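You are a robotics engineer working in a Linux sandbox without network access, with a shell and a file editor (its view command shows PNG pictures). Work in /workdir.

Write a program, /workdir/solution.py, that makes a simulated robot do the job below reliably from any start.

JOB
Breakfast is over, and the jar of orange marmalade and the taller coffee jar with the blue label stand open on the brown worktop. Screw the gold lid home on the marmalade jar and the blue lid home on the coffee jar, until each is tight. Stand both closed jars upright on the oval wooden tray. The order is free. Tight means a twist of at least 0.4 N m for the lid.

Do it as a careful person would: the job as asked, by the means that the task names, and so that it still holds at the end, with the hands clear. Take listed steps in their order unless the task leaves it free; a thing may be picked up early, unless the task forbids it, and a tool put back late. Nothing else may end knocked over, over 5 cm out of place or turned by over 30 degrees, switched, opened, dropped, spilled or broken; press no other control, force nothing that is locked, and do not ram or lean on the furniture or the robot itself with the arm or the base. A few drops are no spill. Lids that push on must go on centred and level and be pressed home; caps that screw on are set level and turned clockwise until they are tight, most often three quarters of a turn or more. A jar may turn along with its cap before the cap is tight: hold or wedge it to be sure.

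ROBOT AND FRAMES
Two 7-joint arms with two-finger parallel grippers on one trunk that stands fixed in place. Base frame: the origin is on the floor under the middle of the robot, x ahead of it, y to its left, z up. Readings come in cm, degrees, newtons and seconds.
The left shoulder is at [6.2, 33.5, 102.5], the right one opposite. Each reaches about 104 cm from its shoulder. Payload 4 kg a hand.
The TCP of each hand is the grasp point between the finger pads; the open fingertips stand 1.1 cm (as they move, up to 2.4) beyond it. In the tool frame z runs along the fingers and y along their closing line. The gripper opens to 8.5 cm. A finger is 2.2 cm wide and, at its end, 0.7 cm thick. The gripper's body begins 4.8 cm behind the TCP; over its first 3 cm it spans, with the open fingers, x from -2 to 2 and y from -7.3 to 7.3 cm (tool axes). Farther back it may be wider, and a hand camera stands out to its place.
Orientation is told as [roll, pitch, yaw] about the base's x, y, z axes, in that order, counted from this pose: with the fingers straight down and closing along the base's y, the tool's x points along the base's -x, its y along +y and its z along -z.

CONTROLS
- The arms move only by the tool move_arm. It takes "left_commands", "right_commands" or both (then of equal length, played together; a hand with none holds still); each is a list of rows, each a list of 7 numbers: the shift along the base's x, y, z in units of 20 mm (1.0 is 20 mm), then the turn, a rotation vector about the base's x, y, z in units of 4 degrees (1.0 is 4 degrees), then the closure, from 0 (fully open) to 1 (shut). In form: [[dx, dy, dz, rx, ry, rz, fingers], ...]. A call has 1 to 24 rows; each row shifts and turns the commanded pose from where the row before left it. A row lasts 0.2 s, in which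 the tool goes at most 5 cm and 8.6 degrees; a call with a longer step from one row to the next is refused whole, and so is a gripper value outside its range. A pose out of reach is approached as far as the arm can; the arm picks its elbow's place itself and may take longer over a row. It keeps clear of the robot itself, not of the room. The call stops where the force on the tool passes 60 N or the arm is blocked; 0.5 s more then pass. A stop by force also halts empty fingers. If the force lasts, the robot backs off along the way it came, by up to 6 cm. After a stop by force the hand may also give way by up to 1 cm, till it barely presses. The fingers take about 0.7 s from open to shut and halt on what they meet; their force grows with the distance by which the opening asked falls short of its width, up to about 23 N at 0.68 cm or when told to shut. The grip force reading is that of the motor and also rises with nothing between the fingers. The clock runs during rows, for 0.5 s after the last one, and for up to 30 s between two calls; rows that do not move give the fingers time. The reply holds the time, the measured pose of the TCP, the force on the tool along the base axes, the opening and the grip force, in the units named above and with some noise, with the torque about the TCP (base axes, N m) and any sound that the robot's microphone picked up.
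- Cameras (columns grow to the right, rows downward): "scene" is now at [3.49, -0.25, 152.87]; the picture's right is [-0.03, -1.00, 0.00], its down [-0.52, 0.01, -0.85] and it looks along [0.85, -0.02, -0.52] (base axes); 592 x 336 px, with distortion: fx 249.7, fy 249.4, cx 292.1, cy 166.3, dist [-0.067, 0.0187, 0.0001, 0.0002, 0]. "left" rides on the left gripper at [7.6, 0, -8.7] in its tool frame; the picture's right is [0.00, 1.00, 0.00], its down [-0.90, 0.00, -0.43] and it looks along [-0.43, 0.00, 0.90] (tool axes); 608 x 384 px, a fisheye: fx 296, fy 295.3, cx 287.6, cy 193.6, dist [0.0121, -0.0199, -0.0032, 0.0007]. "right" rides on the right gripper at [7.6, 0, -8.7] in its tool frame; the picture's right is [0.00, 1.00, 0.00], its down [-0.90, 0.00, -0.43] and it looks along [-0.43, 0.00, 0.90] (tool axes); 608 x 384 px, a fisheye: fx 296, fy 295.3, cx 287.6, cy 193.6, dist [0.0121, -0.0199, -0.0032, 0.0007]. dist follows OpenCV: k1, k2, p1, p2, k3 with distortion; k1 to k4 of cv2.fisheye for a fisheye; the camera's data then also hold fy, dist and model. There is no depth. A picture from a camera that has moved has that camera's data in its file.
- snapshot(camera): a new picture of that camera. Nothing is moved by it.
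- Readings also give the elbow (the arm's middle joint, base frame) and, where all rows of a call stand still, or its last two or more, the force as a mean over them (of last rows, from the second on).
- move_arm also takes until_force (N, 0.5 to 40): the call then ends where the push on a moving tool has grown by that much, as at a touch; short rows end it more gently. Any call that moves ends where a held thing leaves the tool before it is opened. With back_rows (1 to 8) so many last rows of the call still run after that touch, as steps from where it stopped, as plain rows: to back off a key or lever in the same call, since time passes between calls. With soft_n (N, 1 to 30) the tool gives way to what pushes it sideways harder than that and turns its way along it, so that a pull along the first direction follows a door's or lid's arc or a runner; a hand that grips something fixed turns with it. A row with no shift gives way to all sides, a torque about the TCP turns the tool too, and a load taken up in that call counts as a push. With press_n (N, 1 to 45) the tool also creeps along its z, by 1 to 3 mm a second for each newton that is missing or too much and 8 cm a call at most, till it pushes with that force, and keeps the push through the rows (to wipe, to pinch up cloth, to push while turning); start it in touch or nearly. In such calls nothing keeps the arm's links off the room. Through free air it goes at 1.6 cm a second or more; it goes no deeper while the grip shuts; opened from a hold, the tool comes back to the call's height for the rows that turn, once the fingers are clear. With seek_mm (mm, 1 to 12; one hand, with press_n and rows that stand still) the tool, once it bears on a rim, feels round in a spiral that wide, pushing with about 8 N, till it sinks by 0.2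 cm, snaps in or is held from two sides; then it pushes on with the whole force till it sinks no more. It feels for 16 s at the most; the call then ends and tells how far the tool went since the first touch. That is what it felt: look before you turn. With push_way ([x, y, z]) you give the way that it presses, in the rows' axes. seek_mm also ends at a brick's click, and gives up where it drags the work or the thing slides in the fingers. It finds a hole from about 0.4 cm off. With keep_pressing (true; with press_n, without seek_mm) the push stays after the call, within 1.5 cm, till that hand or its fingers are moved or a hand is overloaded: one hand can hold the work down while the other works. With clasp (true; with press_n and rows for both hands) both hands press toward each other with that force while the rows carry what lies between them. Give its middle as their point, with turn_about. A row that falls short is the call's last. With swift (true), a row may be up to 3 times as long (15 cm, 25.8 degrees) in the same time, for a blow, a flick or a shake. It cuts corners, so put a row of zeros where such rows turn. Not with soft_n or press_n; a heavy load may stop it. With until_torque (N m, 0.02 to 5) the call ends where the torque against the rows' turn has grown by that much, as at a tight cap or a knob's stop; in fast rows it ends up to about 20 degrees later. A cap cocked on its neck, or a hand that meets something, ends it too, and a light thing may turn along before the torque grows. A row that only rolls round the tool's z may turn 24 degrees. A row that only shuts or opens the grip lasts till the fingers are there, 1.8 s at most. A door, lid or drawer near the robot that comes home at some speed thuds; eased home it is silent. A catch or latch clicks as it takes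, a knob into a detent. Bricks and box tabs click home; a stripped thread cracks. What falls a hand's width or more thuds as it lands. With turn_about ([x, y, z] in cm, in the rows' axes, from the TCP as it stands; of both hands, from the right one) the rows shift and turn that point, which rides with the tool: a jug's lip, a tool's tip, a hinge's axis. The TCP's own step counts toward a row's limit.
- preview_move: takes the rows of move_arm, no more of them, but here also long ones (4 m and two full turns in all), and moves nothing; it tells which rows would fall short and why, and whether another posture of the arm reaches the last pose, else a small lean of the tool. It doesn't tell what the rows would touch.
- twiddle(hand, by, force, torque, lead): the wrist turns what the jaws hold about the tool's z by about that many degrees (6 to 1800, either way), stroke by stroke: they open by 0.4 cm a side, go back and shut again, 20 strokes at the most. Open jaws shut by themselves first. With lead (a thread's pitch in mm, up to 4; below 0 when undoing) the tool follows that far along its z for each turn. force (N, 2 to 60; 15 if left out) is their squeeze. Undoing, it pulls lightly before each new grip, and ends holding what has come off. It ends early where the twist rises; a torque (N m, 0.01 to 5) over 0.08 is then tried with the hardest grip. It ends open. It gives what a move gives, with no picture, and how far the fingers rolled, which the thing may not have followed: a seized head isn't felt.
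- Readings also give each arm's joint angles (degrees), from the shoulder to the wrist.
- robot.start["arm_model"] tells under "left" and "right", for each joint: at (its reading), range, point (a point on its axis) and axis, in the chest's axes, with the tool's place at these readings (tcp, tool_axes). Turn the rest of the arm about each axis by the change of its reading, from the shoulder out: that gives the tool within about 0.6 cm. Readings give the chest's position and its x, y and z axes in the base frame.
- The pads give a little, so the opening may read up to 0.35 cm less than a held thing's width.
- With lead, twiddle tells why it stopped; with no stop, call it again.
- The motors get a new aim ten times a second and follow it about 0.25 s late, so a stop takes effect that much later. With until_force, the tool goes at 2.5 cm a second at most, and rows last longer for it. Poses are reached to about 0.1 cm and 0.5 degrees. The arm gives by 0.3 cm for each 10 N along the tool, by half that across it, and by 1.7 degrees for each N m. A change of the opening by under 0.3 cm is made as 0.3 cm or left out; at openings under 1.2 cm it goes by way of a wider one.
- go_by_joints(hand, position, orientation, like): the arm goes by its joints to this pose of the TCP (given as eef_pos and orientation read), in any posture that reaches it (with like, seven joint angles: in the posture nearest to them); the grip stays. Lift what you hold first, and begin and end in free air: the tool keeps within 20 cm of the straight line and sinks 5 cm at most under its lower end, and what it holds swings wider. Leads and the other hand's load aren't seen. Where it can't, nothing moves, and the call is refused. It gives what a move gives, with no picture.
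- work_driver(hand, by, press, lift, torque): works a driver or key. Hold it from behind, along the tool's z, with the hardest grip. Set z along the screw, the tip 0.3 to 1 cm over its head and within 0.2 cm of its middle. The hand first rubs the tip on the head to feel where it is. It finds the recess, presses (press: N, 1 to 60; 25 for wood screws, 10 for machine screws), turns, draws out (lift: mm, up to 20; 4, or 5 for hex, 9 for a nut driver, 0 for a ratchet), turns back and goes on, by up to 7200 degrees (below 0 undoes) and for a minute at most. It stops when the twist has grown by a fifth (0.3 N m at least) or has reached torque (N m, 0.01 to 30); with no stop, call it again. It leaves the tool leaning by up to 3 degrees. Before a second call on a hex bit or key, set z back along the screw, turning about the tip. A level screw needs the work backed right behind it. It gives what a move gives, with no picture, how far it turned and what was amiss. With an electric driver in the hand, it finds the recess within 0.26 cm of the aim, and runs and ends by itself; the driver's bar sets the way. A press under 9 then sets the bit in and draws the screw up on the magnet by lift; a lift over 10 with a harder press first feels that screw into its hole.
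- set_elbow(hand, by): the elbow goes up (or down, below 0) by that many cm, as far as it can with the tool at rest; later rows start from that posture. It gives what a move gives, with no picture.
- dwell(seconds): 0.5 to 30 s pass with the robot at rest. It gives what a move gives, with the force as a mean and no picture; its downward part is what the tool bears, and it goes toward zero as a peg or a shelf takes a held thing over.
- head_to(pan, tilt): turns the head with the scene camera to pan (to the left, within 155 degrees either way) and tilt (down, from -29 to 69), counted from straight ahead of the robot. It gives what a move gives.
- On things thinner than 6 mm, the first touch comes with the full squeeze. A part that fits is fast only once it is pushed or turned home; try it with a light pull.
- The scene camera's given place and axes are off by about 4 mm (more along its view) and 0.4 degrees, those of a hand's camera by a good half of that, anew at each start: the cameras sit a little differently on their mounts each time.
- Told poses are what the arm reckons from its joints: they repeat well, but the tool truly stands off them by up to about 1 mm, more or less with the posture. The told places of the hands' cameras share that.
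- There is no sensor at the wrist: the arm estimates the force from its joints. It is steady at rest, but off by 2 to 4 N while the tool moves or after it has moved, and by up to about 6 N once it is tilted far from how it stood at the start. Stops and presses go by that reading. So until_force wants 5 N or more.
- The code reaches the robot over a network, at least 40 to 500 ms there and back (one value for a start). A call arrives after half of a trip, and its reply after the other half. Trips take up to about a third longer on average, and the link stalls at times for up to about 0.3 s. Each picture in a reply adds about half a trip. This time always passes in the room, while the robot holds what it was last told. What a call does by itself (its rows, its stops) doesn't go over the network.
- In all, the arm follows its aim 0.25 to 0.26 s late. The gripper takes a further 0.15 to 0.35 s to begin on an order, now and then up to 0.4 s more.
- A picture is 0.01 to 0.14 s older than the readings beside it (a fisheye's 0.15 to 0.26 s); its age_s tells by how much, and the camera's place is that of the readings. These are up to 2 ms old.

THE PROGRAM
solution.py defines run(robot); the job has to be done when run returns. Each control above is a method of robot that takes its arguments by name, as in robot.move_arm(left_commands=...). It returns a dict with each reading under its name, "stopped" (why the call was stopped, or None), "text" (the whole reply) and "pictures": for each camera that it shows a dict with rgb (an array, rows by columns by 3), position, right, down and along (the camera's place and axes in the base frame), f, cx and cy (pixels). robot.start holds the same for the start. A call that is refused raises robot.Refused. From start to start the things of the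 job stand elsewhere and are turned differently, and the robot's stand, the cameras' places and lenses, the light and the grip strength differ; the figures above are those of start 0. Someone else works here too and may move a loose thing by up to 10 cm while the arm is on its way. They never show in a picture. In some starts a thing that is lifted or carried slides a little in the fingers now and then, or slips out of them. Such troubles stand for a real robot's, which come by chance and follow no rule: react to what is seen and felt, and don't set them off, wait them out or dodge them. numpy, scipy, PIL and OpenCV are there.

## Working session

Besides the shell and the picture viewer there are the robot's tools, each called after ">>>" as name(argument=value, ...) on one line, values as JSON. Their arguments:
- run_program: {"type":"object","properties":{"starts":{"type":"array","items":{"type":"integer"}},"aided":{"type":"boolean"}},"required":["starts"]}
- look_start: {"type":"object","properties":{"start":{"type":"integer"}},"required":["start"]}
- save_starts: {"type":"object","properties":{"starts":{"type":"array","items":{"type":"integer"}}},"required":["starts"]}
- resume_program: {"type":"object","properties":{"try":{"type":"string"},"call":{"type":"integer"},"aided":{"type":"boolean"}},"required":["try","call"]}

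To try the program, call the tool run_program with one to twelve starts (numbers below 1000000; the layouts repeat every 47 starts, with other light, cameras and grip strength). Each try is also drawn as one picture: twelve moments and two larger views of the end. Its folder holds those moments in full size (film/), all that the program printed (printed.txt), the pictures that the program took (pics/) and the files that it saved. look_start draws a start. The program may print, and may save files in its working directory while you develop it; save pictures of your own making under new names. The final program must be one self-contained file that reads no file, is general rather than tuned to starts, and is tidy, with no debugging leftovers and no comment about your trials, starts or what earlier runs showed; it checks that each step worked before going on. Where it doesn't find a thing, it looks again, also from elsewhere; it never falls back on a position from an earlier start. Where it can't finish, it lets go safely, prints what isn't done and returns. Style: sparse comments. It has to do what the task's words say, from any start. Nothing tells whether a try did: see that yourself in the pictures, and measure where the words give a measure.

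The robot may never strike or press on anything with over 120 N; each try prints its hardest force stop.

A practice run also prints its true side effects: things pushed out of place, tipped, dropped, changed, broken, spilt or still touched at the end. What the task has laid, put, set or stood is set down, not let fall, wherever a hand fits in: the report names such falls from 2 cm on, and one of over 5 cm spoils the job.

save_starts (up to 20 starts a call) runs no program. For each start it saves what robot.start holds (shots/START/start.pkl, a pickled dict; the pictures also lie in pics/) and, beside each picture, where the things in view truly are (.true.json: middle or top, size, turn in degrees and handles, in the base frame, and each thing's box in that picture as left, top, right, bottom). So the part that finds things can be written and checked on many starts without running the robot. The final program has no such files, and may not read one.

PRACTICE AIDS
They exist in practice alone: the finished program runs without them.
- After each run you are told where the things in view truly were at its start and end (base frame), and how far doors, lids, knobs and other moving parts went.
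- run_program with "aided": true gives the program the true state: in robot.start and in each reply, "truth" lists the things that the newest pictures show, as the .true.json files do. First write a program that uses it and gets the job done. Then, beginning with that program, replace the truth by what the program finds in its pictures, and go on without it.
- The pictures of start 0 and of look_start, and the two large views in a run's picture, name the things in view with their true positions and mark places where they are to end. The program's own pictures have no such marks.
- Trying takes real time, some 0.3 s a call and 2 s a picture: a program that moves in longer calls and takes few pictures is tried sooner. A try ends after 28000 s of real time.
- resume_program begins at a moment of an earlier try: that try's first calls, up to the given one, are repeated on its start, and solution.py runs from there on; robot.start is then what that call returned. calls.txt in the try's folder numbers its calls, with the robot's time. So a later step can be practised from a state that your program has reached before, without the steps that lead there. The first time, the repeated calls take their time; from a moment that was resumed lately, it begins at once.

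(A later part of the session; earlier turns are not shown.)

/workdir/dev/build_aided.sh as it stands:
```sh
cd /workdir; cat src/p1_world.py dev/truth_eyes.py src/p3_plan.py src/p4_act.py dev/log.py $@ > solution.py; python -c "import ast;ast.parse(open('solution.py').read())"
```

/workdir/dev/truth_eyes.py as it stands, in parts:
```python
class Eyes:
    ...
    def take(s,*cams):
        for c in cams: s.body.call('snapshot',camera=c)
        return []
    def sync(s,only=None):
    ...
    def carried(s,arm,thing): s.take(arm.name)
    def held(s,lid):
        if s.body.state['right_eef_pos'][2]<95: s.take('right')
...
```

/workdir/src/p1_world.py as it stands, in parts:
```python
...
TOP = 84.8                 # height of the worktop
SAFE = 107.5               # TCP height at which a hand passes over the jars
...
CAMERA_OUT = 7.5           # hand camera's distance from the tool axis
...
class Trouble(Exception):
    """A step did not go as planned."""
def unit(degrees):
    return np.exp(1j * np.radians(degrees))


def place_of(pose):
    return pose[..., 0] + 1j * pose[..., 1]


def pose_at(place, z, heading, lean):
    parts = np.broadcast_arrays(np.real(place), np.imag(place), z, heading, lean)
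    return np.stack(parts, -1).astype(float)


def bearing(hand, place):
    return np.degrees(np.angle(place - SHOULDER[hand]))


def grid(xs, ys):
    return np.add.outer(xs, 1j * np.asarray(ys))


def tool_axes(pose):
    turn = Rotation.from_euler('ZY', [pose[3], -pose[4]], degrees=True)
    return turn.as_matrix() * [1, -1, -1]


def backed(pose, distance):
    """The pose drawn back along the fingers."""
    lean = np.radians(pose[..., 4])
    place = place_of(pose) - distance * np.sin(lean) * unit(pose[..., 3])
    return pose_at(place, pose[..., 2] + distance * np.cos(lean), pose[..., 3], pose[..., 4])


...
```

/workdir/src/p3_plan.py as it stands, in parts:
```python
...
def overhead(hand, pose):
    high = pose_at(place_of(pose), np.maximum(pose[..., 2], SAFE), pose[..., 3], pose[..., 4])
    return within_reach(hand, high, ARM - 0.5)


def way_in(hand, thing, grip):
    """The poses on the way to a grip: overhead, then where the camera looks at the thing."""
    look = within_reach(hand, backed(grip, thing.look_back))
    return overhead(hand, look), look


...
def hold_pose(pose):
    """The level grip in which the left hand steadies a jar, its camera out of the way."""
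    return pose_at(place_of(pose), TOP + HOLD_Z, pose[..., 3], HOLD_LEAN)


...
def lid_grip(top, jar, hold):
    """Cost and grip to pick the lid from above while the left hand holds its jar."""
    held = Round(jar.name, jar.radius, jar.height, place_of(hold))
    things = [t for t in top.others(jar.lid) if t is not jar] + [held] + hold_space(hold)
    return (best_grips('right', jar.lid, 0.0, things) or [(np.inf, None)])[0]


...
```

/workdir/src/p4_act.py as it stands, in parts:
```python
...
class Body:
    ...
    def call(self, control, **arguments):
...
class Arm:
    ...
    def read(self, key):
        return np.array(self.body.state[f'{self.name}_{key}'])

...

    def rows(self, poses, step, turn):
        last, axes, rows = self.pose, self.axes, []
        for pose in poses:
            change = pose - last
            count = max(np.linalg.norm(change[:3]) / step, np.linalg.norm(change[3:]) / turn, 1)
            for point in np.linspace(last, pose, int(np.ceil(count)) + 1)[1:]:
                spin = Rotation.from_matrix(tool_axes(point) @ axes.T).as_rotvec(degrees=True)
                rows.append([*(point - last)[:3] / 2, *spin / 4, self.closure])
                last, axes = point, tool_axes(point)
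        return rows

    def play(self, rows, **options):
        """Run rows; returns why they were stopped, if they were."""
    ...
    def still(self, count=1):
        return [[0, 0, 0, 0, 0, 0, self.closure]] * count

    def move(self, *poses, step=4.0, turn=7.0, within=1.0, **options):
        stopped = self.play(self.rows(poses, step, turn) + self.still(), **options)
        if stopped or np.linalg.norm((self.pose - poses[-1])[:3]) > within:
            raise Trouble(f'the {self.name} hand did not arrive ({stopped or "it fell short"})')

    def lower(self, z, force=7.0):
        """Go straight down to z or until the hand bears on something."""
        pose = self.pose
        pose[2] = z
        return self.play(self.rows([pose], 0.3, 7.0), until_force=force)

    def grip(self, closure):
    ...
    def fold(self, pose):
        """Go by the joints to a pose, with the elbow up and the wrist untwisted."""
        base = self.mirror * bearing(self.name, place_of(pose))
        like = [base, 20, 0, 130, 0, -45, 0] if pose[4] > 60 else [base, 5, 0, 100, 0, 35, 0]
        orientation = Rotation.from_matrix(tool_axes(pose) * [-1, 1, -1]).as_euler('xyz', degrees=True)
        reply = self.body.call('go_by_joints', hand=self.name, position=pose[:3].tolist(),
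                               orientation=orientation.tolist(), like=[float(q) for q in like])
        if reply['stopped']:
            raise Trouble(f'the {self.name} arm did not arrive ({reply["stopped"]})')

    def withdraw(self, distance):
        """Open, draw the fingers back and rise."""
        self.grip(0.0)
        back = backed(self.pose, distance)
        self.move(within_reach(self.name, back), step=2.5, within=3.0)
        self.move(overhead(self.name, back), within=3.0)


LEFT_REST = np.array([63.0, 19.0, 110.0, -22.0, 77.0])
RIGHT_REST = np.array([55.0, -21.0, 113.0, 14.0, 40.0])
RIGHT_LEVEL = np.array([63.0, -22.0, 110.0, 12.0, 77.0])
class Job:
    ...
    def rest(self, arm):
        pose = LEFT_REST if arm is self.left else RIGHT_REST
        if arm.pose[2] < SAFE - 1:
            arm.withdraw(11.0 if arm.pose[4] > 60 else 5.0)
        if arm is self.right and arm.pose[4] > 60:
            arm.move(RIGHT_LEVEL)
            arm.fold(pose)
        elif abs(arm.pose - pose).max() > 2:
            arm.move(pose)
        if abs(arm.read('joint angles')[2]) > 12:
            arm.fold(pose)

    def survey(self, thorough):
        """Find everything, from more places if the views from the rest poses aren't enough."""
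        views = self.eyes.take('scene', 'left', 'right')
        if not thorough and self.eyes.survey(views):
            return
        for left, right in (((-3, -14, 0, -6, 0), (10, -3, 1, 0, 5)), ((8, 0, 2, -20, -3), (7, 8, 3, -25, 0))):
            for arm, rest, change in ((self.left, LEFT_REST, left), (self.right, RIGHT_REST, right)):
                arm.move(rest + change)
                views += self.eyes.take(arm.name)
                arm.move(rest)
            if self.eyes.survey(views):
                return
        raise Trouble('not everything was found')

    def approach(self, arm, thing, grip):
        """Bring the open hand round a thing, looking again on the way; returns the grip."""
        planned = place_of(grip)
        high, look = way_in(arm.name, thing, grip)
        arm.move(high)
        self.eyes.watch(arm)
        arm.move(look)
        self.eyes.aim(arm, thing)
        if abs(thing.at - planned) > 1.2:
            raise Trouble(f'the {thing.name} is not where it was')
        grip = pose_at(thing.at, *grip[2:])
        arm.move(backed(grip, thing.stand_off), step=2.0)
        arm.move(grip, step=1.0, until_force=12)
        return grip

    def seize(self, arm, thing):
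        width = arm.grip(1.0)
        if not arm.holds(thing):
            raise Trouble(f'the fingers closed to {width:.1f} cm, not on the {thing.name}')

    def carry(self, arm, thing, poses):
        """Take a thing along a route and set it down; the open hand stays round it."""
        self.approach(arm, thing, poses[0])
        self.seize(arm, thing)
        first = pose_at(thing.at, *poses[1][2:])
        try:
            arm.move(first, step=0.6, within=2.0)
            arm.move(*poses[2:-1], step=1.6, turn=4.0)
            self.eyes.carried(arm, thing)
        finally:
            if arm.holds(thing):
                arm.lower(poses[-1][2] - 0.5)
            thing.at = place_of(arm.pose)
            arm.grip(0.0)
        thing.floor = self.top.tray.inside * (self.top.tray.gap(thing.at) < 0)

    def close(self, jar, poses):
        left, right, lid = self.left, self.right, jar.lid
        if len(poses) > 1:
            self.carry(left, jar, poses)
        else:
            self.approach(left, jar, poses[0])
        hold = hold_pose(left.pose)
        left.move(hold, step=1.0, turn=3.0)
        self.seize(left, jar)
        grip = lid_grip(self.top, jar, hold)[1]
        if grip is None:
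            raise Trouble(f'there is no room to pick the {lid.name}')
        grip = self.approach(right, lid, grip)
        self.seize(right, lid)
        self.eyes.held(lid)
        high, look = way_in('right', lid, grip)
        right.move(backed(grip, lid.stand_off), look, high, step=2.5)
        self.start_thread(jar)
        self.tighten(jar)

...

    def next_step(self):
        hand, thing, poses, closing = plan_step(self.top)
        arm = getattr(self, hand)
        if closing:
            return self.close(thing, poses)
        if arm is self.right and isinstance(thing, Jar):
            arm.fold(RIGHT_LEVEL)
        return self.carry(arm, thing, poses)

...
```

```bash
cd /workdir && python - <<'E'
import re
p='src/p4_act.py'; s=open(p).read()
s=s.replace('''    def rows(self, poses, step, turn):
        last, axes, rows = self.pose, self.axes, []
        for pose in poses:
''','''    def rows(self, poses, step, turn=7.0, start=None):
        last, axes, rows = self.pose, self.axes, []
        if start is not None:
            last, axes = start, tool_axes(start)
        for pose in poses:
''')
s=s.replace('''    def move(self, *poses, step=4.0, turn=7.0, within=1.0, **options):
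        stopped = self.play(self.rows(poses, step, turn) + self.still(), **options)
        if stopped or np.linalg.norm((self.pose - poses[-1])[:3]) > within:
            raise Trouble(f'the {self.name} hand did not arrive ({stopped or "it fell short"})')

    def lower(self, z, force=7.0):
        """Go straight down to z or until the hand bears on something."""
        pose = self.pose
        pose[2] = z
        return self.play(self.rows([pose], 0.3, 7.0), until_force=force)
''','''    def arrive(self, rows, goal, within=1.0, **options):
        stopped = self.play(rows + self.still(), **options)
        if stopped or np.linalg.norm((self.pose - goal)[:3]) > within:
            raise Trouble(f'the {self.name} hand did not arrive ({stopped or "it fell short"})')

    def move(self, *poses, step=4.0, turn=7.0, **options):
        self.arrive(self.rows(poses, step, turn), poses[-1], **options)

    def lower(self, z, force=7.0, step=0.3):
        """Go straight down to z or until the hand bears on something."""
        pose = self.pose
        pose[2] = z
        return self.play(self.rows([pose], step), until_force=force)
''')
s=s.replace('''        self.grip(0.0)
        back = backed''','''        if self.closure or self.read('grip_width') < 8.3:
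            self.grip(0.0)
        back = backed''')
s=s.replace('''LEFT_REST = np.array([63.0, 19.0, 110.0, -22.0, 77.0])
RIGHT_REST = np.array([55.0, -21.0, 113.0, 14.0, 40.0])''','''LEFT_REST = np.array([62.0, 25.0, 110.0, -27.0, 75.0])
RIGHT_REST = np.array([57.0, -22.0, 124.0, 16.0, 36.0])''')
s=s.replace("[base, 5, 0, 100, 0, 35, 0]","[base, 5, 0, 80, 0, 60, 0]")
s=s.replace('''        if abs(arm.read('joint angles')[2]) > 12:
            arm.fold(pose)
''','''            if abs(arm.read('joint angles')[2]) > 12:
                arm.fold(pose)
''')
a=s.index("        for left, right in ((("); b=s.index("            for arm, rest, change")
s=s[:a]+"        for left, right in (((-2, -17, 2, 0, -10), (10, 0, -3, 15, 0)), ((10, -4, 2, -20, -5), (6, 12, -4, -30, 0))):\n"+s[b:]
s=s.replace('''        first = pose_at(thing.at, *poses[1][2:])
        try:
            arm.move(first, step=0.6, within=2.0)
            arm.move(*poses[2:-1], step=1.6, turn=4.0)
''','''        first = pose_at(thing.at, *poses[1][2:])
        try:
            rows = arm.rows([first], 0.6) + arm.still() + arm.rows(poses[2:-1], 1.6, 4.0, start=first)
            arm.arrive(rows, poses[-2], within=1.5)
''')
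a=s.index("    def close(self, jar, poses):"); b=s.index("    def next_step(self):")
s=s[:a]+'''    def pinpoint(self, thing):
        """Look straight down twice; turning the hand in between cancels the camera's own offset."""
        out, seen = bearing('right', thing.at), []
        headings = sorted((out - 60, out + 60), key=lambda h: abs(h - self.right.pose[3]))
        for heading in headings:
            self.right.move(overhead('right', pose_at(thing.at - CAMERA_OUT * unit(heading), SAFE, heading, 0)))
            seen.append(self.eyes.centre(thing))
        offset = (seen[0] - seen[1]) / (unit(headings[0]) - unit(headings[1]))
        if abs(offset) > 0.7:
            raise Trouble(f'two looks at the {thing.name} disagree')
        thing.at = seen[0] - offset * unit(headings[0])

    def close(self, jar, poses):
        left, right, lid = self.left, self.right, jar.lid
        if len(poses) > 1:
            self.carry(left, jar, poses)
        else:
            self.approach(left, jar, poses[0])
        hold = hold_pose(left.pose)
        left.move(hold, step=1.0, turn=3.0)
        self.seize(left, jar)
        self.pinpoint(jar)
        self.pinpoint(lid)
        grip = lid_grip(self.top, jar, hold)[1]
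        if grip is None:
            raise Trouble(f'there is no room to pick the {lid.name}')
        self.approach(right, lid, grip, exact=True)
        self.seize(right, lid)
        self.eyes.held(lid)
        high, look = way_in('right', lid, grip)
        on_rim = pose_at(jar.at, TOP + jar.height + lid.grip, bearing('right', jar.at) + 150, 0)
        above = on_rim + [0, 0, 0.9, 0, 0]
        right.move(backed(grip, lid.stand_off), look, high, overhead('right', above), above, step=2.5)
        self.eyes.held(lid)
        self.seat(lid, on_rim)
        right.play(right.rows([right.pose - [0, 0, 0, 220, 0]], 1.0, 10.0), press_n=6, until_torque=0.5)
        self.tighten(jar)

    def seat(self, lid, on_rim):
        """Touch down at the likeliest spots in turn until the lid sinks over the neck."""
        right, steps = self.right, np.arange(-0.48, 0.5, 0.03)
        spots = place_of(on_rim) + grid(steps, steps).ravel()
        chance = np.exp(-abs(spots - place_of(on_rim)) / 0.08)
        for _ in range(30):
            spot = spots[((abs(spots[:, None] - spots) < 0.09) @ chance).argmax()]
            right.move(pose_at(spot, on_rim[2] + 0.3, *on_rim[3:]), step=0.4)
            right.lower(on_rim[2] - 0.55, force=5.0, step=0.12)
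            if right.pose[2] < on_rim[2] - 0.35:
                right.lower(on_rim[2] - lid.travel, force=6.0)
                return
            chance[abs(spots - place_of(right.pose)) < 0.09] *= 0.1
            right.move(right.pose + [0, 0, 0.3, 0, 0])
        raise Trouble(f'the {lid.name} did not find the neck')

    def twist(self):
        """The twist between lid and jar, as both arms feel it."""
        return (self.right.read('torque')[2] - self.left.read('torque')[2]) / 2

    def tighten(self, jar):
        right = self.right
        for _ in range(3):
            self.body.call('twiddle', hand='right', by=540, force=20, torque=0.7, lead=3)
            right.grip(0.0)
            if right.read('joint angles')[6] < -100:
                right.move(right.pose + [0, 0, 0, 80, 0])
            right.grip(1.0)
            slack, twist = self.twist(), 0.0
            for _ in range(10):
                right.play([[0, 0, 0, 0, 0, -0.6, 1]] + right.still(2))
                twist = self.twist() - slack
                if twist > 0.75:
                    break
            right.grip(0.0)
            if twist > 0.55:
                jar.closed = True
                return
        raise Trouble(f'the {jar.lid.name} did not get tight')

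'''+s[b:]
s=s.replace('''    def approach(self, arm, thing, grip):''','''    def approach(self, arm, thing, grip, exact=False):''')
s=s.replace('''        grip = pose_at(thing.at, *grip[2:])
        arm.move(backed(grip, thing.stand_off), step=2.0)''','''        if not exact or abs(thing.at - planned) > 0.6:
            grip = pose_at(thing.at, *grip[2:])
        arm.move(backed(grip, thing.stand_off), step=2.0)''')
s=s.replace("        arm.move(grip, step=1.0, until_force=12)\n        return grip\n","        arm.move(grip, step=1.0, until_force=12)\n")
s=s.replace("looking again on the way; returns the grip.","looking again on the way.")
open(p,'w').write(s)
p='dev/truth_eyes.py'; s=open(p).read()
a=s.index("    def held(")
s=s[:a]+'''    def held(s,lid): s.take('right')
    def centre(s,thing):
        s.take('right'); s.sync(thing)
        return thing.at+complex(*RNG.normal(0,.05,2))
RNG=np.random.default_rng(1)
'''
s=s.replace("        s.take(arm.name)\n        if s.sync()","        s.take(arm.name,'scene')\n        if s.sync()")
open(p,'w').write(s)
E
bash dev/build_aided.sh
```

```text
(no output)
```

>>> run_program(starts=[2,5,6,10,13,14], aided=true)

```text
start 2: the program ran to its end; ended at 418 s after 245 calls; force stops 0; side effects: none; picture: runs/024_start2/film.png
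truly, at the start (base frame, cm): orange marmalade jar middle [85.6, -9.8, 89.9], turned 1.0 degrees; oval wooden tray middle [77.7, 15.4, 85.6], turned 109.0 degrees; coffee jar middle [90.6, -27.8, 92.9], turned -57.0 degrees
truly, at the end (base frame, cm): orange marmalade jar middle [83.8, 16.9, 90.5], turned 28.0 degrees; oval wooden tray middle [77.7, 15.4, 85.6], turned 109.0 degrees; coffee jar middle [71.7, 13.9, 93.5], turned -57.0 degrees; lid middle [71.7, 13.9, 100.7], turned 116.0 degrees; lid middle [83.8, 16.9, 95.3], turned 102.0 degrees; salt shaker middle [68.2, 46.0, 89.2], turned -90.0 degrees; sliding worktop middle [84.7, -1.1, 83.7], slid to 0.0 (shut 0.0, open 30.5)
truly, parts that move: sliding worktop slides from 0 (shut) to 305 (open) mm: 0 at the start, 0 to 0 on the way, 0 at the end; passenger headrest slides from 0 (shut) to 60 (open) mm: -0 at the start, -0 to -0 on the way, -0 at the end; plate drawer slides from 0 (shut) to 300 (open) mm: 0 at the start, 0 to 0 on the way, 0 at the end; narrow seat headrest slides from 0 (shut) to 60 (open) mm: -0 at the start, -0 to -0 on the way, -0 at the end
 76.9 F -2.4 2.8 1.7 Tz 0.12 0.04 w 8.51 0.1 q 36 34 -9 103 -3 -34 7
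227  389.5 snap left watch<approach<carry
228  389.5 snap scene watch<approach<carry
229  391.3 L move_ar arrive<move<approach | 61.40 -17.02 93.65 -42.4 77.2 F -2.5 2.7 1.7 Tz 0.14 0.13 w 8.51 0.1 q 37 50 -7 107 -0 -54 6
230  391.3 snap left aim<approach<carry
231  392.8 L move_ar arrive<move<approach | 65.15 -20.37 92.55 -42.5 76.8 F -4.1 5.3 3.1 Tz 0.13 0.04 w 8.51 0.0 q 38 55 -7 96 -0 -48 6
232  395.9 L move_ar arrive<move<approach | 69.44 -24.32 91.27 -42.5 76.9 F -3.0 4.1 2.1 Tz 0.12 -0.02 w 8.51 0.0 q 38 60 -6 83 -0 -40 6
233  397.6 L move_ar grip<seize<carry | 69.45 -24.29 91.23 -42.2 77.0 F -1.8 3.9 2.1 Tz 0.12 0.09 w 7.36 30.9 q 38 60 -6 83 -1 -40 6
        * coffee jar [69.5, -24.3, 93.0] -> [72.3, -1.2, 96.6] tilt 1 yaw -68.0
        * blue lid [69.5, -24.3, 100.2] -> [72.4, -1.0, 103.8] tilt 1 yaw 105.0
234  403.1 L move_ar arrive<carry | 72.23 -1.18 94.94 -27.7 77.1 F -3.4 3.4 -3.4 Tz 0.12 0.08 w 7.33 30.4 q 24 48 -4 107 1 -53 2
        * coffee jar [72.3, -1.2, 96.6] -> [71.7, 14.1, 96.6] tilt 1 yaw -57.0
        * blue lid [72.4, -1.0, 103.8] -> [71.8, 14.2, 103.8] tilt 1 yaw 116.0
235  406.5 L move_ar arrive<carry | 71.64 13.99 94.92 -16.7 77.0 F -1.7 3.9 -2.2 Tz 0.13 -0.26 w 7.33 29.3 q 15 45 -1 120 1 -62 -0
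236  406.5 snap left carried<carry
        * coffee jar [71.7, 14.1, 96.7] -> [71.7, 14.0, 93.6] tilt 1 yaw -57.0
        * blue lid [71.8, 14.2, 103.8] -> [71.8, 14.1, 100.8] tilt 1 yaw 116.0
237  410.0 L move_ar lower<carry | 71.72 14.01 91.86 -16.7 77.1 F -4.2 4.1 -0.9 Tz 0.08 -0.1 w 7.33 29.1 q 15 50 -0 119 1 -66 0 stopped in row 13 (left hand): the force on the tool changed by as much as was asked; the commanded pose now l
238  411.1 L move_ar grip<carry | 71.73 14.00 91.89 -16.6 77.1 F -3.0 3.5 1.9 Tz 0.07 -0.03 w 8.48 0.0 q 15 50 -0 119 1 -66 0
239  412.9 L move_ar arrive<move<withdraw | 61.41 17.09 94.32 -16.6 77.1 F -1.9 4.5 1.5 Tz 0.15 -0.39 w 8.48 0.0 q 14 44 -1 139 1 -80 1
240  414.5 L move_ar arrive<move<withdraw | 61.51 17.07 107.58 -16.6 77.1 F -4.1 3.7 0.1 Tz 0.08 -0.1 w 8.48 0.1 q 14 18 -2 134 1 -50 0
241  416.1 L move_ar arrive<move<rest | 61.93 25.00 109.92 -27.0 75.1 F -2.9 3.1 3.0 Tz 0.16 -0.09 w 8.48 0.1 q -29 17 -22 127 50 -43 -24
242  417.4 L go_by_j fold<rest | 62.05 24.97 110.01 -27.1 74.9 F -4.5 5.1 1.3 Tz 0.19 -0.25 w 8.48 0.2 q -39 19 -35 127 48 -39 -19
243  417.4 snap scene survey
244  417.4 snap left survey
245  417.4 snap right survey

start 5: the program ran to its end; ended at 344 s after 198 calls; force stops 0; side effects: none; picture: runs/024_start5/film.png
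truly, at the start (base frame, cm): orange marmalade jar middle [95.0, -9.7, 89.9], turned -145.0 degrees; oval wooden tray middle [80.3, 16.5, 85.6], turned 74.0 degrees; coffee jar middle [85.9, -26.5, 92.9], turned 70.0 degrees; lid middle [72.0, -19.0, 86.1], turned -90.0 degrees; lid middle [73.0, -6.0, 85.5], turned -90.0 degrees
truly, at the end (base frame, cm): orange marmalade jar middle [74.2, 18.1, 90.5], turned -123.0 degrees; oval wooden tray middle [80.3, 16.5, 85.6], turned 74.0 degrees; coffee jar middle [86.4, 14.8, 93.5], turned 124.0 degrees; lid middle [74.2, 18.1, 95.3], turned 133.0 degrees; lid middle [86.4, 14.8, 100.7], turned 157.0 degrees; salt shaker middle [92.5, 46.0, 89.2], turned -90.0 degrees; sliding worktop middle [84.7, -1.1, 83.7], slid to 0.0 (shut 0.0, open 30.5)
truly, parts that move: sliding worktop slides from 0 (shut) to 305 (open) mm: 0 at the start, 0 to 0 on the way, 0 at the end; passenger headrest slides from 0 (shut) to 60 (open) mm: -0 at the start, -0 to -0 on the way, -0 at the end; plate drawer slides from 0 (shut) to 300 (open) mm: 0 at the start, 0 to 0 on the way, 0 at the end; narrow seat headrest slides from 0 (shut) to 60 (open) mm: -0 at the start, -0 to -0 on the way, -0 at the end
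w 8.53 0.1 q 31 37 -15 92 -13 -21 20
180  315.1 snap left watch<approach<carry
181  315.1 snap scene watch<approach<carry
182  316.9 L move_ar arrive<move<approach | 65.12 -18.60 93.93 -42.0 72.3 F 2.1 -2.2 0.0 Tz -0.08 0.13 w 8.53 0.0 q 28 52 -19 97 -5 -40 18
183  316.9 snap left aim<approach<carry
184  318.3 L move_ar arrive<move<approach | 68.56 -21.80 92.36 -41.5 72.3 F 1.5 -2.2 -0.8 Tz -0.02 0.2 w 8.53 0.2 q 31 57 -18 87 -6 -35 19
185  321.5 L move_ar arrive<move<approach | 72.90 -25.61 90.45 -41.5 71.8 F 2.9 0.7 -3.0 Tz 0.0 -0.35 w 8.53 0.1 q 33 64 -16 72 -7 -27 20
186  323.4 L move_ar grip<seize<carry | 72.92 -25.56 90.44 -41.5 71.8 F 1.8 -0.6 -3.0 Tz 0.0 -0.29 w 7.04 44.3 q 33 64 -16 72 -7 -27 20
        * marmalade jar [72.9, -25.5, 90.0] -> [73.2, -2.6, 91.2] tilt 0 yaw -139.0
        * gold lid [72.9, -25.5, 94.8] -> [73.2, -2.5, 96.0] tilt 0 yaw 118.0
187  328.7 L move_ar arrive<carry | 73.22 -2.64 91.68 -28.2 72.0 F 2.3 -1.3 -6.1 Tz 0.06 -0.08 w 7.04 44.4 q 17 52 -16 102 -4 -45 15
        * marmalade jar [73.2, -2.6, 91.2] -> [74.2, 18.2, 93.7] tilt 0 yaw -123.0
        * gold lid [73.2, -2.5, 96.0] -> [74.1, 18.2, 98.5] tilt 0 yaw 133.0
188  333.1 L move_ar arrive<carry | 74.17 18.12 94.17 -12.6 71.9 F 0.2 1.5 -8.1 Tz 0.14 -0.33 w 7.04 44.1 q 3 44 -13 115 -3 -51 10
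189  333.1 snap left carried<carry
        * marmalade jar [74.2, 18.2, 93.7] -> [74.2, 18.1, 90.6] tilt 0 yaw -123.0
        * gold lid [74.1, 18.2, 98.5] -> [74.2, 18.1, 95.4] tilt 0 yaw 133.0
190  336.5 L move_ar lower<carry | 74.21 18.09 91.04 -12.6 71.8 F 1.1 0.4 -5.3 Tz 0.11 -0.08 w 7.04 44.4 q 3 49 -12 115 -2 -55 10 stopped in row 12 (left hand): the force on the tool changed by as much as was asked; the commanded pose now l
191  337.7 L move_ar grip<carry | 74.21 18.09 91.07 -12.6 71.9 F 0.4 1.1 -3.1 Tz 0.12 -0.15 w 8.53 0.1 q 3 49 -12 115 -2 -55 10
192  339.4 L move_ar arrive<move<withdraw | 64.00 20.38 94.49 -12.6 71.9 F 2.4 -0.1 -3.0 Tz 0.1 -0.21 w 8.53 0.0 q 2 40 -13 134 -2 -65 9
193  341.1 L move_ar arrive<move<withdraw | 63.99 20.37 107.49 -12.7 71.9 F 2.4 -1.4 -2.3 Tz -0.07 -0.14 w 8.53 0.1 q -0 17 -15 128 -4 -37 7
194  342.8 L move_ar arrive<move<rest | 61.98 25.08 109.95 -27.0 74.9 F 2.1 -2.6 -3.6 Tz -0.04 0.09 w 8.53 0.1 q -44 20 -40 127 46 -38 -17
195  343.8 L go_by_j fold<rest | 62.01 24.95 109.99 -27.1 74.9 F 1.5 -1.4 -3.3 Tz -0.08 -0.06 w 8.53 0.0 q -39 19 -35 127 48 -39 -19
196  343.8 snap scene survey
197  343.8 snap left survey
198  343.8 snap right survey

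start 6: the program ran to its end; ended at 390 s after 202 calls; force stops 0; side effects: none; picture: runs/024_start6/film.png
truly, at the start (base frame, cm): orange marmalade jar middle [83.9, -12.3, 89.9], turned -111.0 degrees; oval wooden tray middle [76.8, 18.2, 85.6], turned -80.0 degrees; coffee jar middle [72.6, -11.9, 92.9], turned -97.0 degrees; lid middle [62.0, -19.0, 86.1], turned -90.0 degrees; lid middle [63.0, -6.0, 85.5], turned -90.0 degrees; sliding worktop middle [74.7, -1.1, 83.7], slid to -0.0 (shut 0.0, open 30.5)
truly, at the end (base frame, cm): orange marmalade jar middle [82.9, 19.5, 90.5], turned -120.0 degrees; oval wooden tray middle [76.8, 18.2, 85.6], turned -80.0 degrees; coffee jar middle [72.4, 16.6, 93.5], turned -90.0 degrees; lid middle [72.4, 16.6, 100.7], turned -122.0 degrees; lid middle [82.9, 19.5, 95.3], turned 171.0 degrees; sliding worktop middle [74.7, -1.1, 83.7], slid to 0.0 (shut 0.0, open 30.5); salt shaker middle [91.8, 46.0, 89.2], turned -90.0 degrees; narrow seat headrest middle [104.8, 28.3, 109.1], slid to -0.0 (shut 0.0, open 6.0)
truly, parts that move: sliding worktop slides from 0 (shut) to 305 (open) mm: -0 at the start, -0 to 0.1 on the way, 0 at the end; narrow seat headrest slides from 0 (shut) to 60 (open) mm: -0 at the start, -0 to -0 on the way, -0 at the end; passenger headrest slides from 0 (shut) to 60 (open) mm: -0 at the start, -0 to -0 on the way, -0 at the end; plate drawer slides from 0 (shut) to 300 (open) mm: 0 at the start, 0 to 0 on the way, 0 at the end
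6 1.3 -2.1 Tz 0.02 -0.04 w 8.53 0.1 q 23 19 -11 135 -1 -50 4
184  359.4 snap left watch<approach<carry
185  359.4 snap scene watch<approach<carry
186  361.8 L move_ar arrive<move<approach | 54.15 1.55 93.71 -33.7 77.1 F 0.0 1.4 -2.8 Tz -0.12 -0.11 w 8.53 0.0 q 27 46 -7 139 1 -82 6
187  361.8 snap left aim<approach<carry
188  363.7 L move_ar arrive<move<approach | 58.15 -1.14 92.55 -33.7 76.8 F 1.0 1.6 -0.2 Tz -0.11 -0.06 w 8.53 0.0 q 27 48 -7 130 0 -74 5
189  367.0 L move_ar arrive<move<approach | 63.01 -4.35 91.26 -33.7 76.8 F 0.5 2.1 -1.4 Tz -0.03 -0.24 w 8.53 0.1 q 28 51 -7 119 0 -66 5
190  369.0 L move_ar grip<seize<carry | 63.00 -4.38 91.27 -33.7 77.1 F 0.2 0.0 -1.1 Tz -0.03 -0.03 w 7.28 31.6 q 28 51 -7 119 0 -67 6
        * coffee jar [63.0, -4.4, 93.0] -> [71.5, 13.7, 96.6] tilt 0 yaw -92.0
        * blue lid [63.0, -4.4, 100.2] -> [71.5, 13.7, 103.8] tilt 0 yaw -125.0
191  374.6 L move_ar arrive<carry | 71.47 13.68 94.86 -16.8 77.0 F 2.3 -1.7 -7.1 Tz -0.05 0.16 w 7.28 31.8 q 15 45 -2 120 0 -62 1
        * coffee jar [71.5, 13.7, 96.6] -> [72.3, 16.6, 96.5] tilt 0 yaw -90.0
        * blue lid [71.5, 13.7, 103.8] -> [72.4, 16.6, 103.7] tilt 0 yaw -122.0
192  376.1 L move_ar arrive<carry | 72.28 16.66 94.84 -14.2 76.9 F 1.4 -1.0 -8.4 Tz -0.03 0.02 w 7.28 31.3 q 13 45 -1 120 1 -62 1
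193  376.1 snap left carried<carry
        * coffee jar [72.3, 16.6, 96.5] -> [72.4, 16.6, 93.6] tilt 0 yaw -90.0
        * blue lid [72.4, 16.6, 103.7] -> [72.4, 16.6, 100.8] tilt 0 yaw -122.0
194  379.8 L move_ar lower<carry | 72.32 16.66 91.86 -14.2 77.2 F 1.3 -1.2 -4.8 Tz -0.04 0.32 w 7.28 31.8 q 13 50 -1 119 1 -66 1 stopped in row 12 (left hand): the force on the tool changed by as much as was asked; the commanded pose now l
195  381.2 L move_ar grip<carry | 72.33 16.66 91.89 -14.2 77.2 F 1.5 -1.6 -2.0 Tz -0.04 0.29 w 8.53 0.0 q 13 50 -1 119 1 -66 1
196  383.1 L move_ar arrive<move<withdraw | 61.88 19.34 94.30 -14.2 77.2 F 2.2 -1.2 -1.7 Tz 0.19 0.11 w 8.53 0.1 q 12 44 -1 139 1 -81 1
197  384.8 L move_ar arrive<move<withdraw | 61.88 19.27 107.53 -14.3 77.0 F 2.2 -0.1 -2.8 Tz 0.16 -0.22 w 8.53 0.0 q 11 18 -2 135 1 -50 0
198  386.8 L move_ar arrive<move<rest | 62.07 25.03 109.91 -26.9 75.1 F 0.8 0.6 -2.3 Tz -0.06 -0.11 w 8.53 0.0 q -26 16 -18 127 50 -44 -25
199  388.7 L go_by_j fold<rest | 62.07 25.05 110.00 -26.8 75.1 F 1.5 0.4 -2.7 Tz -0.07 -0.25 w 8.53 0.1 q -38 19 -34 127 47 -40 -19
200  388.7 snap scene survey
201  388.7 snap left survey
202  388.7 snap right survey

start 10: the program ran to its end; ended at 329 s after 168 calls; force stops 0; side effects: none; picture: runs/024_start10/film.png
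truly, at the start (base frame, cm): orange marmalade jar middle [89.5, -14.9, 89.9], turned -123.0 degrees; oval wooden tray middle [85.0, 12.3, 85.6], turned -96.0 degrees; coffee jar middle [84.8, -26.4, 92.9], turned 157.0 degrees; lid middle [68.0, -6.0, 85.5], turned -90.0 degrees; lid middle [67.0, -19.0, 86.1], turned -90.0 degrees
truly, at the end (base frame, cm): orange marmalade jar middle [91.0, 12.2, 90.5], turned -119.0 degrees; oval wooden tray middle [85.0, 12.3, 85.6], turned -96.0 degrees; coffee jar middle [79.2, 12.2, 93.5], turned 177.0 degrees; lid middle [79.2, 12.2, 100.7], turned -106.0 degrees; salt shaker middle [79.0, 33.9, 89.2], turned -90.0 degrees; lid middle [91.0, 12.2, 95.3], turned 153.0 degrees; sliding worktop middle [79.7, -1.1, 83.7], slid to 0.01 (shut 0.0, open 30.5)
truly, parts that move: sliding worktop slides from 0 (shut) to 305 (open) mm: 0 at the start, 0 to 0.1 on the way, 0.1 at the end; passenger headrest slides from 0 (shut) to 60 (open) mm: -0 at the start, -0 to -0 on the way, -0 at the end; plate drawer slides from 0 (shut) to 300 (open) mm: 0 at the start, 0 to 0 on the way, 0 at the end; narrow seat headrest slides from 0 (shut) to 60 (open) mm: -0 at the start, -0 to -0 on the way, -0 at the end
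F 3.5 3.8 0.3 Tz 0.28 -0.51 w 8.51 0.1 q 9 24 -31 130 -8 -48 16
150  299.1 snap left watch<approach<carry
151  299.1 snap scene watch<approach<carry
152  301.4 L move_ar arrive<move<approach | 55.71 -0.86 93.70 -34.8 77.3 F 1.0 2.3 0.1 Tz 0.26 -0.2 w 8.51 0.0 q 14 50 -26 134 -2 -78 20
153  301.4 snap left aim<approach<carry
154  303.1 L move_ar arrive<move<approach | 59.89 -3.50 92.59 -34.8 76.7 F 3.0 0.3 -1.7 Tz 0.26 -0.09 w 8.51 0.1 q 15 52 -26 125 -2 -70 20
155  306.4 L move_ar arrive<move<approach | 64.55 -6.92 91.20 -34.4 76.9 F 2.8 2.5 0.8 Tz 0.26 -0.46 w 8.51 0.0 q 17 55 -25 113 -2 -63 21
156  308.6 L move_ar grip<seize<carry | 64.54 -6.89 91.19 -34.3 77.2 F 4.1 5.0 0.7 Tz 0.25 -0.46 w 7.3 38.1 q 17 56 -25 114 -2 -64 21
        * coffee jar [64.6, -7.0, 93.0] -> [76.6, 7.7, 96.6] tilt 1 yaw 173.0
        * blue lid [64.6, -7.0, 100.2] -> [76.7, 7.7, 103.8] tilt 1 yaw -110.0
157  314.1 L move_ar arrive<carry | 76.53 7.85 94.84 -20.4 76.7 F 1.6 1.1 -4.0 Tz 0.17 -0.11 w 7.3 38.3 q 5 51 -21 106 -2 -52 18
        * coffee jar [76.6, 7.7, 96.6] -> [79.2, 12.1, 96.6] tilt 1 yaw 177.0
        * blue lid [76.7, 7.7, 103.8] -> [79.2, 12.1, 103.8] tilt 1 yaw -106.0
158  316.0 L move_ar arrive<carry | 79.08 12.27 94.82 -16.4 76.9 F 2.4 2.7 -5.3 Tz 0.15 -0.31 w 7.3 38.3 q 2 52 -20 104 -3 -51 18
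159  316.0 snap left carried<carry
        * coffee jar [79.1, 12.1, 96.6] -> [79.2, 12.2, 93.6] tilt 0 yaw 177.0
        * blue lid [79.2, 12.0, 103.8] -> [79.2, 12.2, 100.8] tilt 0 yaw -106.0
160  320.0 L move_ar lower<carry | 79.14 12.27 91.81 -16.4 77.3 F 1.2 1.4 -2.8 Tz 0.16 -0.07 w 7.3 38.5 q 2 56 -20 104 -1 -55 17 stopped in row 12 (left hand): the force on the tool changed by as much as was asked; the commanded pose now l
161  321.3 L move_ar grip<carry | 79.11 12.26 91.84 -16.4 76.8 F 1.3 2.2 1.0 Tz 0.16 -0.29 w 8.51 0.1 q 2 55 -20 104 -2 -54 17
162  323.1 L move_ar arrive<move<withdraw | 68.86 15.26 94.34 -16.3 76.8 F 2.6 3.2 0.7 Tz 0.2 -0.4 w 8.51 0.0 q 0 47 -20 124 -2 -67 16
163  324.8 L move_ar arrive<move<withdraw | 68.81 15.27 107.49 -16.4 76.8 F 3.4 3.7 -0.4 Tz 0.19 -0.35 w 8.51 0.0 q -2 27 -23 121 -6 -43 14
164  326.7 L move_ar arrive<move<rest | 62.02 25.06 110.00 -27.1 75.2 F 2.8 2.9 -0.4 Tz 0.13 -0.41 w 8.51 0.0 q -48 22 -48 127 42 -36 -11
165  328.1 L go_by_j fold<rest | 62.03 25.03 110.00 -27.1 75.1 F 1.5 2.7 0.0 Tz 0.14 -0.35 w 8.51 0.1 q -40 19 -35 127 47 -40 -19
166  328.1 snap scene survey
167  328.1 snap left survey
168  328.1 snap right survey

start 13: the program ran to its end; ended at 348 s after 171 calls; force stops 0; side effects: none; picture: runs/024_start13/film.png
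truly, at the start (base frame, cm): orange marmalade jar middle [77.6, -13.7, 89.9], turned 116.0 degrees; oval wooden tray middle [75.9, 15.8, 85.6], turned 1.0 degrees; coffee jar middle [78.7, -27.7, 92.9], turned 32.0 degrees; lid middle [62.0, -19.0, 86.1], turned -90.0 degrees; lid middle [63.0, -6.0, 85.5], turned -90.0 degrees
truly, at the end (base frame, cm): orange marmalade jar middle [76.4, 21.7, 90.5], turned 125.0 degrees; oval wooden tray middle [75.9, 15.8, 85.6], turned 1.0 degrees; coffee jar middle [70.7, 8.7, 93.5], turned 35.0 degrees; lid middle [70.7, 8.7, 100.7], turned -143.0 degrees; lid middle [76.4, 21.7, 95.3], turned 156.0 degrees; salt shaker middle [82.6, 46.0, 89.2], turned -90.0 degrees; sliding worktop middle [74.7, -1.1, 83.7], slid to 0.0 (shut 0.0, open 30.5); narrow seat headrest middle [104.8, 28.3, 109.1], slid to -0.0 (shut 0.0, open 6.0)
truly, parts that move: sliding worktop slides from 0 (shut) to 305 (open) mm: 0 at the start, 0 to 0 on the way, 0 at the end; narrow seat headrest slides from 0 (shut) to 60 (open) mm: -0 at the start, -0 to -0 on the way, -0 at the end; passenger headrest slides from 0 (shut) to 60 (open) mm: -0 at the start, -0 to -0 on the way, -0 at the end; plate drawer slides from 0 (shut) to 300 (open) mm: 0 at the start, 0 to 0 on the way, 0 at the end
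 L move_ar arrive<move<approach | 53.78 1.82 93.80 -33.9 77.2 F 1.9 -0.3 0.0 Tz -0.14 0.1 w 8.47 0.0 q 12 50 -27 140 -1 -83 21
156  322.4 snap left aim<approach<carry
157  324.1 L move_ar arrive<move<approach | 57.86 -0.83 92.54 -33.8 77.1 F 2.0 0.1 -0.4 Tz -0.15 -0.02 w 8.47 0.1 q 13 52 -26 130 -1 -76 21
158  327.3 L move_ar arrive<move<approach | 62.75 -4.04 91.20 -33.3 76.7 F 2.5 0.1 -0.5 Tz -0.14 -0.12 w 8.47 0.0 q 15 54 -26 119 -2 -67 21
159  329.1 L move_ar grip<seize<carry | 62.72 -4.07 91.24 -33.4 76.8 F 3.3 -0.7 -0.7 Tz -0.15 -0.14 w 7.28 23.8 q 15 54 -26 119 -2 -68 21
        * coffee jar [62.7, -4.1, 93.0] -> [72.8, 8.3, 95.5] tilt 9 yaw 55.0
        * blue lid [62.7, -4.1, 100.2] -> [74.0, 8.1, 102.6] tilt 9 yaw -123.0
160  334.7 L move_ar arrive<carry | 72.99 8.26 94.82 -21.0 77.1 F 2.3 -1.0 -5.3 Tz -0.09 0.13 w 7.6 23.3 q 4 50 -23 113 -3 -58 19
161  335.6 L move_ar arrive<carry | 72.98 8.26 94.85 -20.9 77.1 F 2.3 -1.0 -5.4 Tz -0.1 0.13 w 7.6 23.8 q 4 50 -23 113 -3 -58 19
162  335.6 snap left carried<carry
        * coffee jar [72.8, 8.3, 95.5] -> [72.9, 8.2, 93.9] tilt 9 yaw 55.0
        * blue lid [74.0, 8.1, 102.6] -> [74.0, 8.1, 101.0] tilt 9 yaw -123.0
163  338.2 L move_ar lower<carry | 73.01 8.24 93.23 -21.0 77.2 F 2.6 -1.4 -3.6 Tz -0.03 0.28 w 7.56 23.7 q 4 52 -23 113 -2 -60 19 stopped in row 9 (left hand): the force on the tool changed by as much as was asked; the commanded pose now li
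        * coffee jar [72.9, 8.2, 93.9] -> [72.2, 8.4, 93.8] tilt 5 yaw 54.0
        * blue lid [74.0, 8.1, 101.0] -> [72.8, 8.4, 100.9] tilt 5 yaw -124.0
164  339.5 L move_ar grip<carry | 72.95 8.23 93.36 -20.9 77.2 F -0.2 -1.0 1.2 Tz -0.03 0.26 w 8.51 0.1 q 4 52 -23 113 -2 -60 19
        * coffee jar [72.2, 8.4, 93.8] -> [70.7, 8.7, 93.5] tilt 0 yaw 35.0
        * blue lid [72.8, 8.4, 100.9] -> [70.7, 8.7, 100.7] tilt 0 yaw -143.0
165  341.4 L move_ar arrive<move<withdraw | 62.95 12.16 95.63 -20.8 77.1 F 4.4 -1.9 -0.7 Tz 0.0 0.08 w 8.51 0.1 q 2 45 -24 133 -2 -73 17
166  343.6 L move_ar arrive<move<withdraw | 62.92 12.05 107.47 -20.9 77.1 F 2.4 -1.6 -0.1 Tz 0.07 0.11 w 8.51 0.0 q -2 24 -27 129 -6 -48 14
167  345.4 L move_ar arrive<move<rest | 62.02 24.96 109.99 -26.9 75.1 F 2.9 -0.9 -0.7 Tz -0.09 0.03 w 8.51 0.0 q -48 22 -47 127 43 -36 -12
168  346.9 L go_by_j fold<rest | 62.02 25.01 109.92 -27.0 75.1 F 2.0 -0.1 -0.2 Tz -0.14 0.03 w 8.51 0.0 q -40 19 -36 127 46 -39 -18
169  346.9 snap scene survey
170  346.9 snap left survey
171  346.9 snap right survey

start 14: the program ran to its end; ended at 343 s after 171 calls; force stops 0; side effects: none; picture: runs/024_start14/film.png
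truly, at the start (base frame, cm): orange marmalade jar middle [88.0, -9.0, 89.9], turned -45.0 degrees; oval wooden tray middle [87.2, 13.6, 85.6], turned 101.0 degrees; coffee jar middle [87.2, -21.2, 92.9], turned 14.0 degrees; lid middle [67.0, -19.0, 86.1], turned -90.0 degrees
truly, at the end (base frame, cm): orange marmalade jar middle [93.3, 15.0, 90.5], turned -29.0 degrees; oval wooden tray middle [87.2, 13.6, 85.6], turned 101.0 degrees; coffee jar middle [81.2, 12.1, 93.5], turned 29.0 degrees; lid middle [81.2, 12.1, 100.7], turned -107.0 degrees; salt shaker middle [61.4, 46.0, 89.2], turned -90.0 degrees; lid middle [93.3, 15.0, 95.3], turned 166.0 degrees; sliding worktop middle [79.7, -1.1, 83.7], slid to 0.0 (shut 0.0, open 30.5)
truly, parts that move: sliding worktop slides from 0 (shut) to 305 (open) mm: 0 at the start, 0 to 0 on the way, 0 at the end; passenger headrest slides from 0 (shut) to 60 (open) mm: -0 at the start, -0 to -0 on the way, -0 at the end; narrow seat headrest slides from 0 (shut) to 60 (open) mm: -0 at the start, -0 to -0 on the way, -0 at the end; plate drawer slides from 0 (shut) to 300 (open) mm: 0 at the start, 0 to 0 on the way, 0 at the end
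53 0.1 q 9 24 -31 129 -8 -48 16
153  312.7 snap left watch<approach<carry
154  312.7 snap scene watch<approach<carry
155  315.1 L move_ar arrive<move<approach | 55.90 -1.08 93.64 -34.7 77.3 F -0.7 -0.4 -0.8 Tz 0.03 -0.06 w 8.53 0.0 q 14 50 -26 133 -2 -77 20
156  315.1 snap left aim<approach<carry
157  316.9 L move_ar arrive<move<approach | 60.05 -3.87 92.51 -34.7 76.7 F -1.2 -2.0 -0.5 Tz -0.03 0.17 w 8.53 0.0 q 16 52 -26 124 -2 -69 21
158  320.1 L move_ar arrive<move<approach | 64.77 -7.18 91.21 -35.2 77.0 F -0.9 -0.5 -1.5 Tz -0.02 -0.08 w 8.53 0.0 q 17 56 -25 113 -1 -62 21
159  321.9 L move_ar grip<seize<carry | 64.78 -7.15 91.29 -35.2 77.1 F -2.3 -0.5 -1.4 Tz -0.03 0.04 w 7.28 27.6 q 16 55 -25 113 -1 -62 21
        * coffee jar [64.8, -7.2, 93.0] -> [78.7, 8.9, 96.5] tilt 0 yaw 26.0
        * blue lid [64.8, -7.2, 100.2] -> [78.7, 8.9, 103.7] tilt 0 yaw -110.0
160  328.2 L move_ar arrive<carry | 78.67 8.95 94.80 -18.7 76.8 F -1.9 -2.3 -5.7 Tz -0.04 0.13 w 7.28 27.5 q 5 52 -20 103 -3 -50 18
        * coffee jar [78.7, 8.9, 96.5] -> [81.1, 12.1, 96.5] tilt 0 yaw 29.0
        * blue lid [78.7, 8.9, 103.7] -> [81.1, 12.1, 103.7] tilt 0 yaw -107.0
161  329.9 L move_ar arrive<carry | 81.16 12.12 94.83 -15.6 77.1 F -2.8 -1.8 -6.9 Tz -0.04 0.33 w 7.28 27.9 q 3 53 -19 100 -4 -48 17
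162  329.9 snap left carried<carry
        * coffee jar [81.1, 12.1, 96.5] -> [81.2, 12.1, 93.6] tilt 0 yaw 29.0
        * blue lid [81.1, 12.1, 103.7] -> [81.2, 12.1, 100.8] tilt 0 yaw -107.0
163  333.7 L move_ar lower<carry | 81.23 12.12 91.87 -15.7 77.3 F 0.5 -0.7 -2.8 Tz -0.06 -0.06 w 7.28 27.2 q 3 57 -20 99 -2 -52 18 stopped in row 12 (left hand): the force on the tool changed by as much as was asked; the commanded pose now l
164  335.0 L move_ar grip<carry | 81.18 12.09 91.92 -15.6 76.9 F -0.1 -2.2 -0.3 Tz -0.04 0.09 w 8.53 0.1 q 3 56 -20 99 -3 -51 18
165  336.9 L move_ar arrive<move<withdraw | 70.86 14.98 94.40 -15.8 76.9 F -0.5 -2.0 0.0 Tz -0.08 0.14 w 8.53 0.0 q 0 48 -20 121 -2 -64 16
166  338.7 L move_ar arrive<move<withdraw | 70.91 15.02 107.54 -15.7 77.0 F -2.3 -2.2 -0.6 Tz -0.15 0.32 w 8.53 0.1 q -2 29 -23 117 -8 -42 16
167  340.6 L move_ar arrive<move<rest | 61.99 24.96 109.93 -26.9 75.1 F -2.0 -2.1 -1.8 Tz -0.05 0.23 w 8.53 0.1 q -50 23 -50 127 41 -35 -10
168  342.3 L go_by_j fold<rest | 62.01 24.92 110.02 -26.9 75.1 F -0.6 -2.3 -1.9 Tz -0.05 0.08 w 8.53 0.1 q -39 19 -35 127 47 -39 -18
169  342.3 snap scene survey
170  342.3 snap left survey
171  342.3 snap right survey
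```

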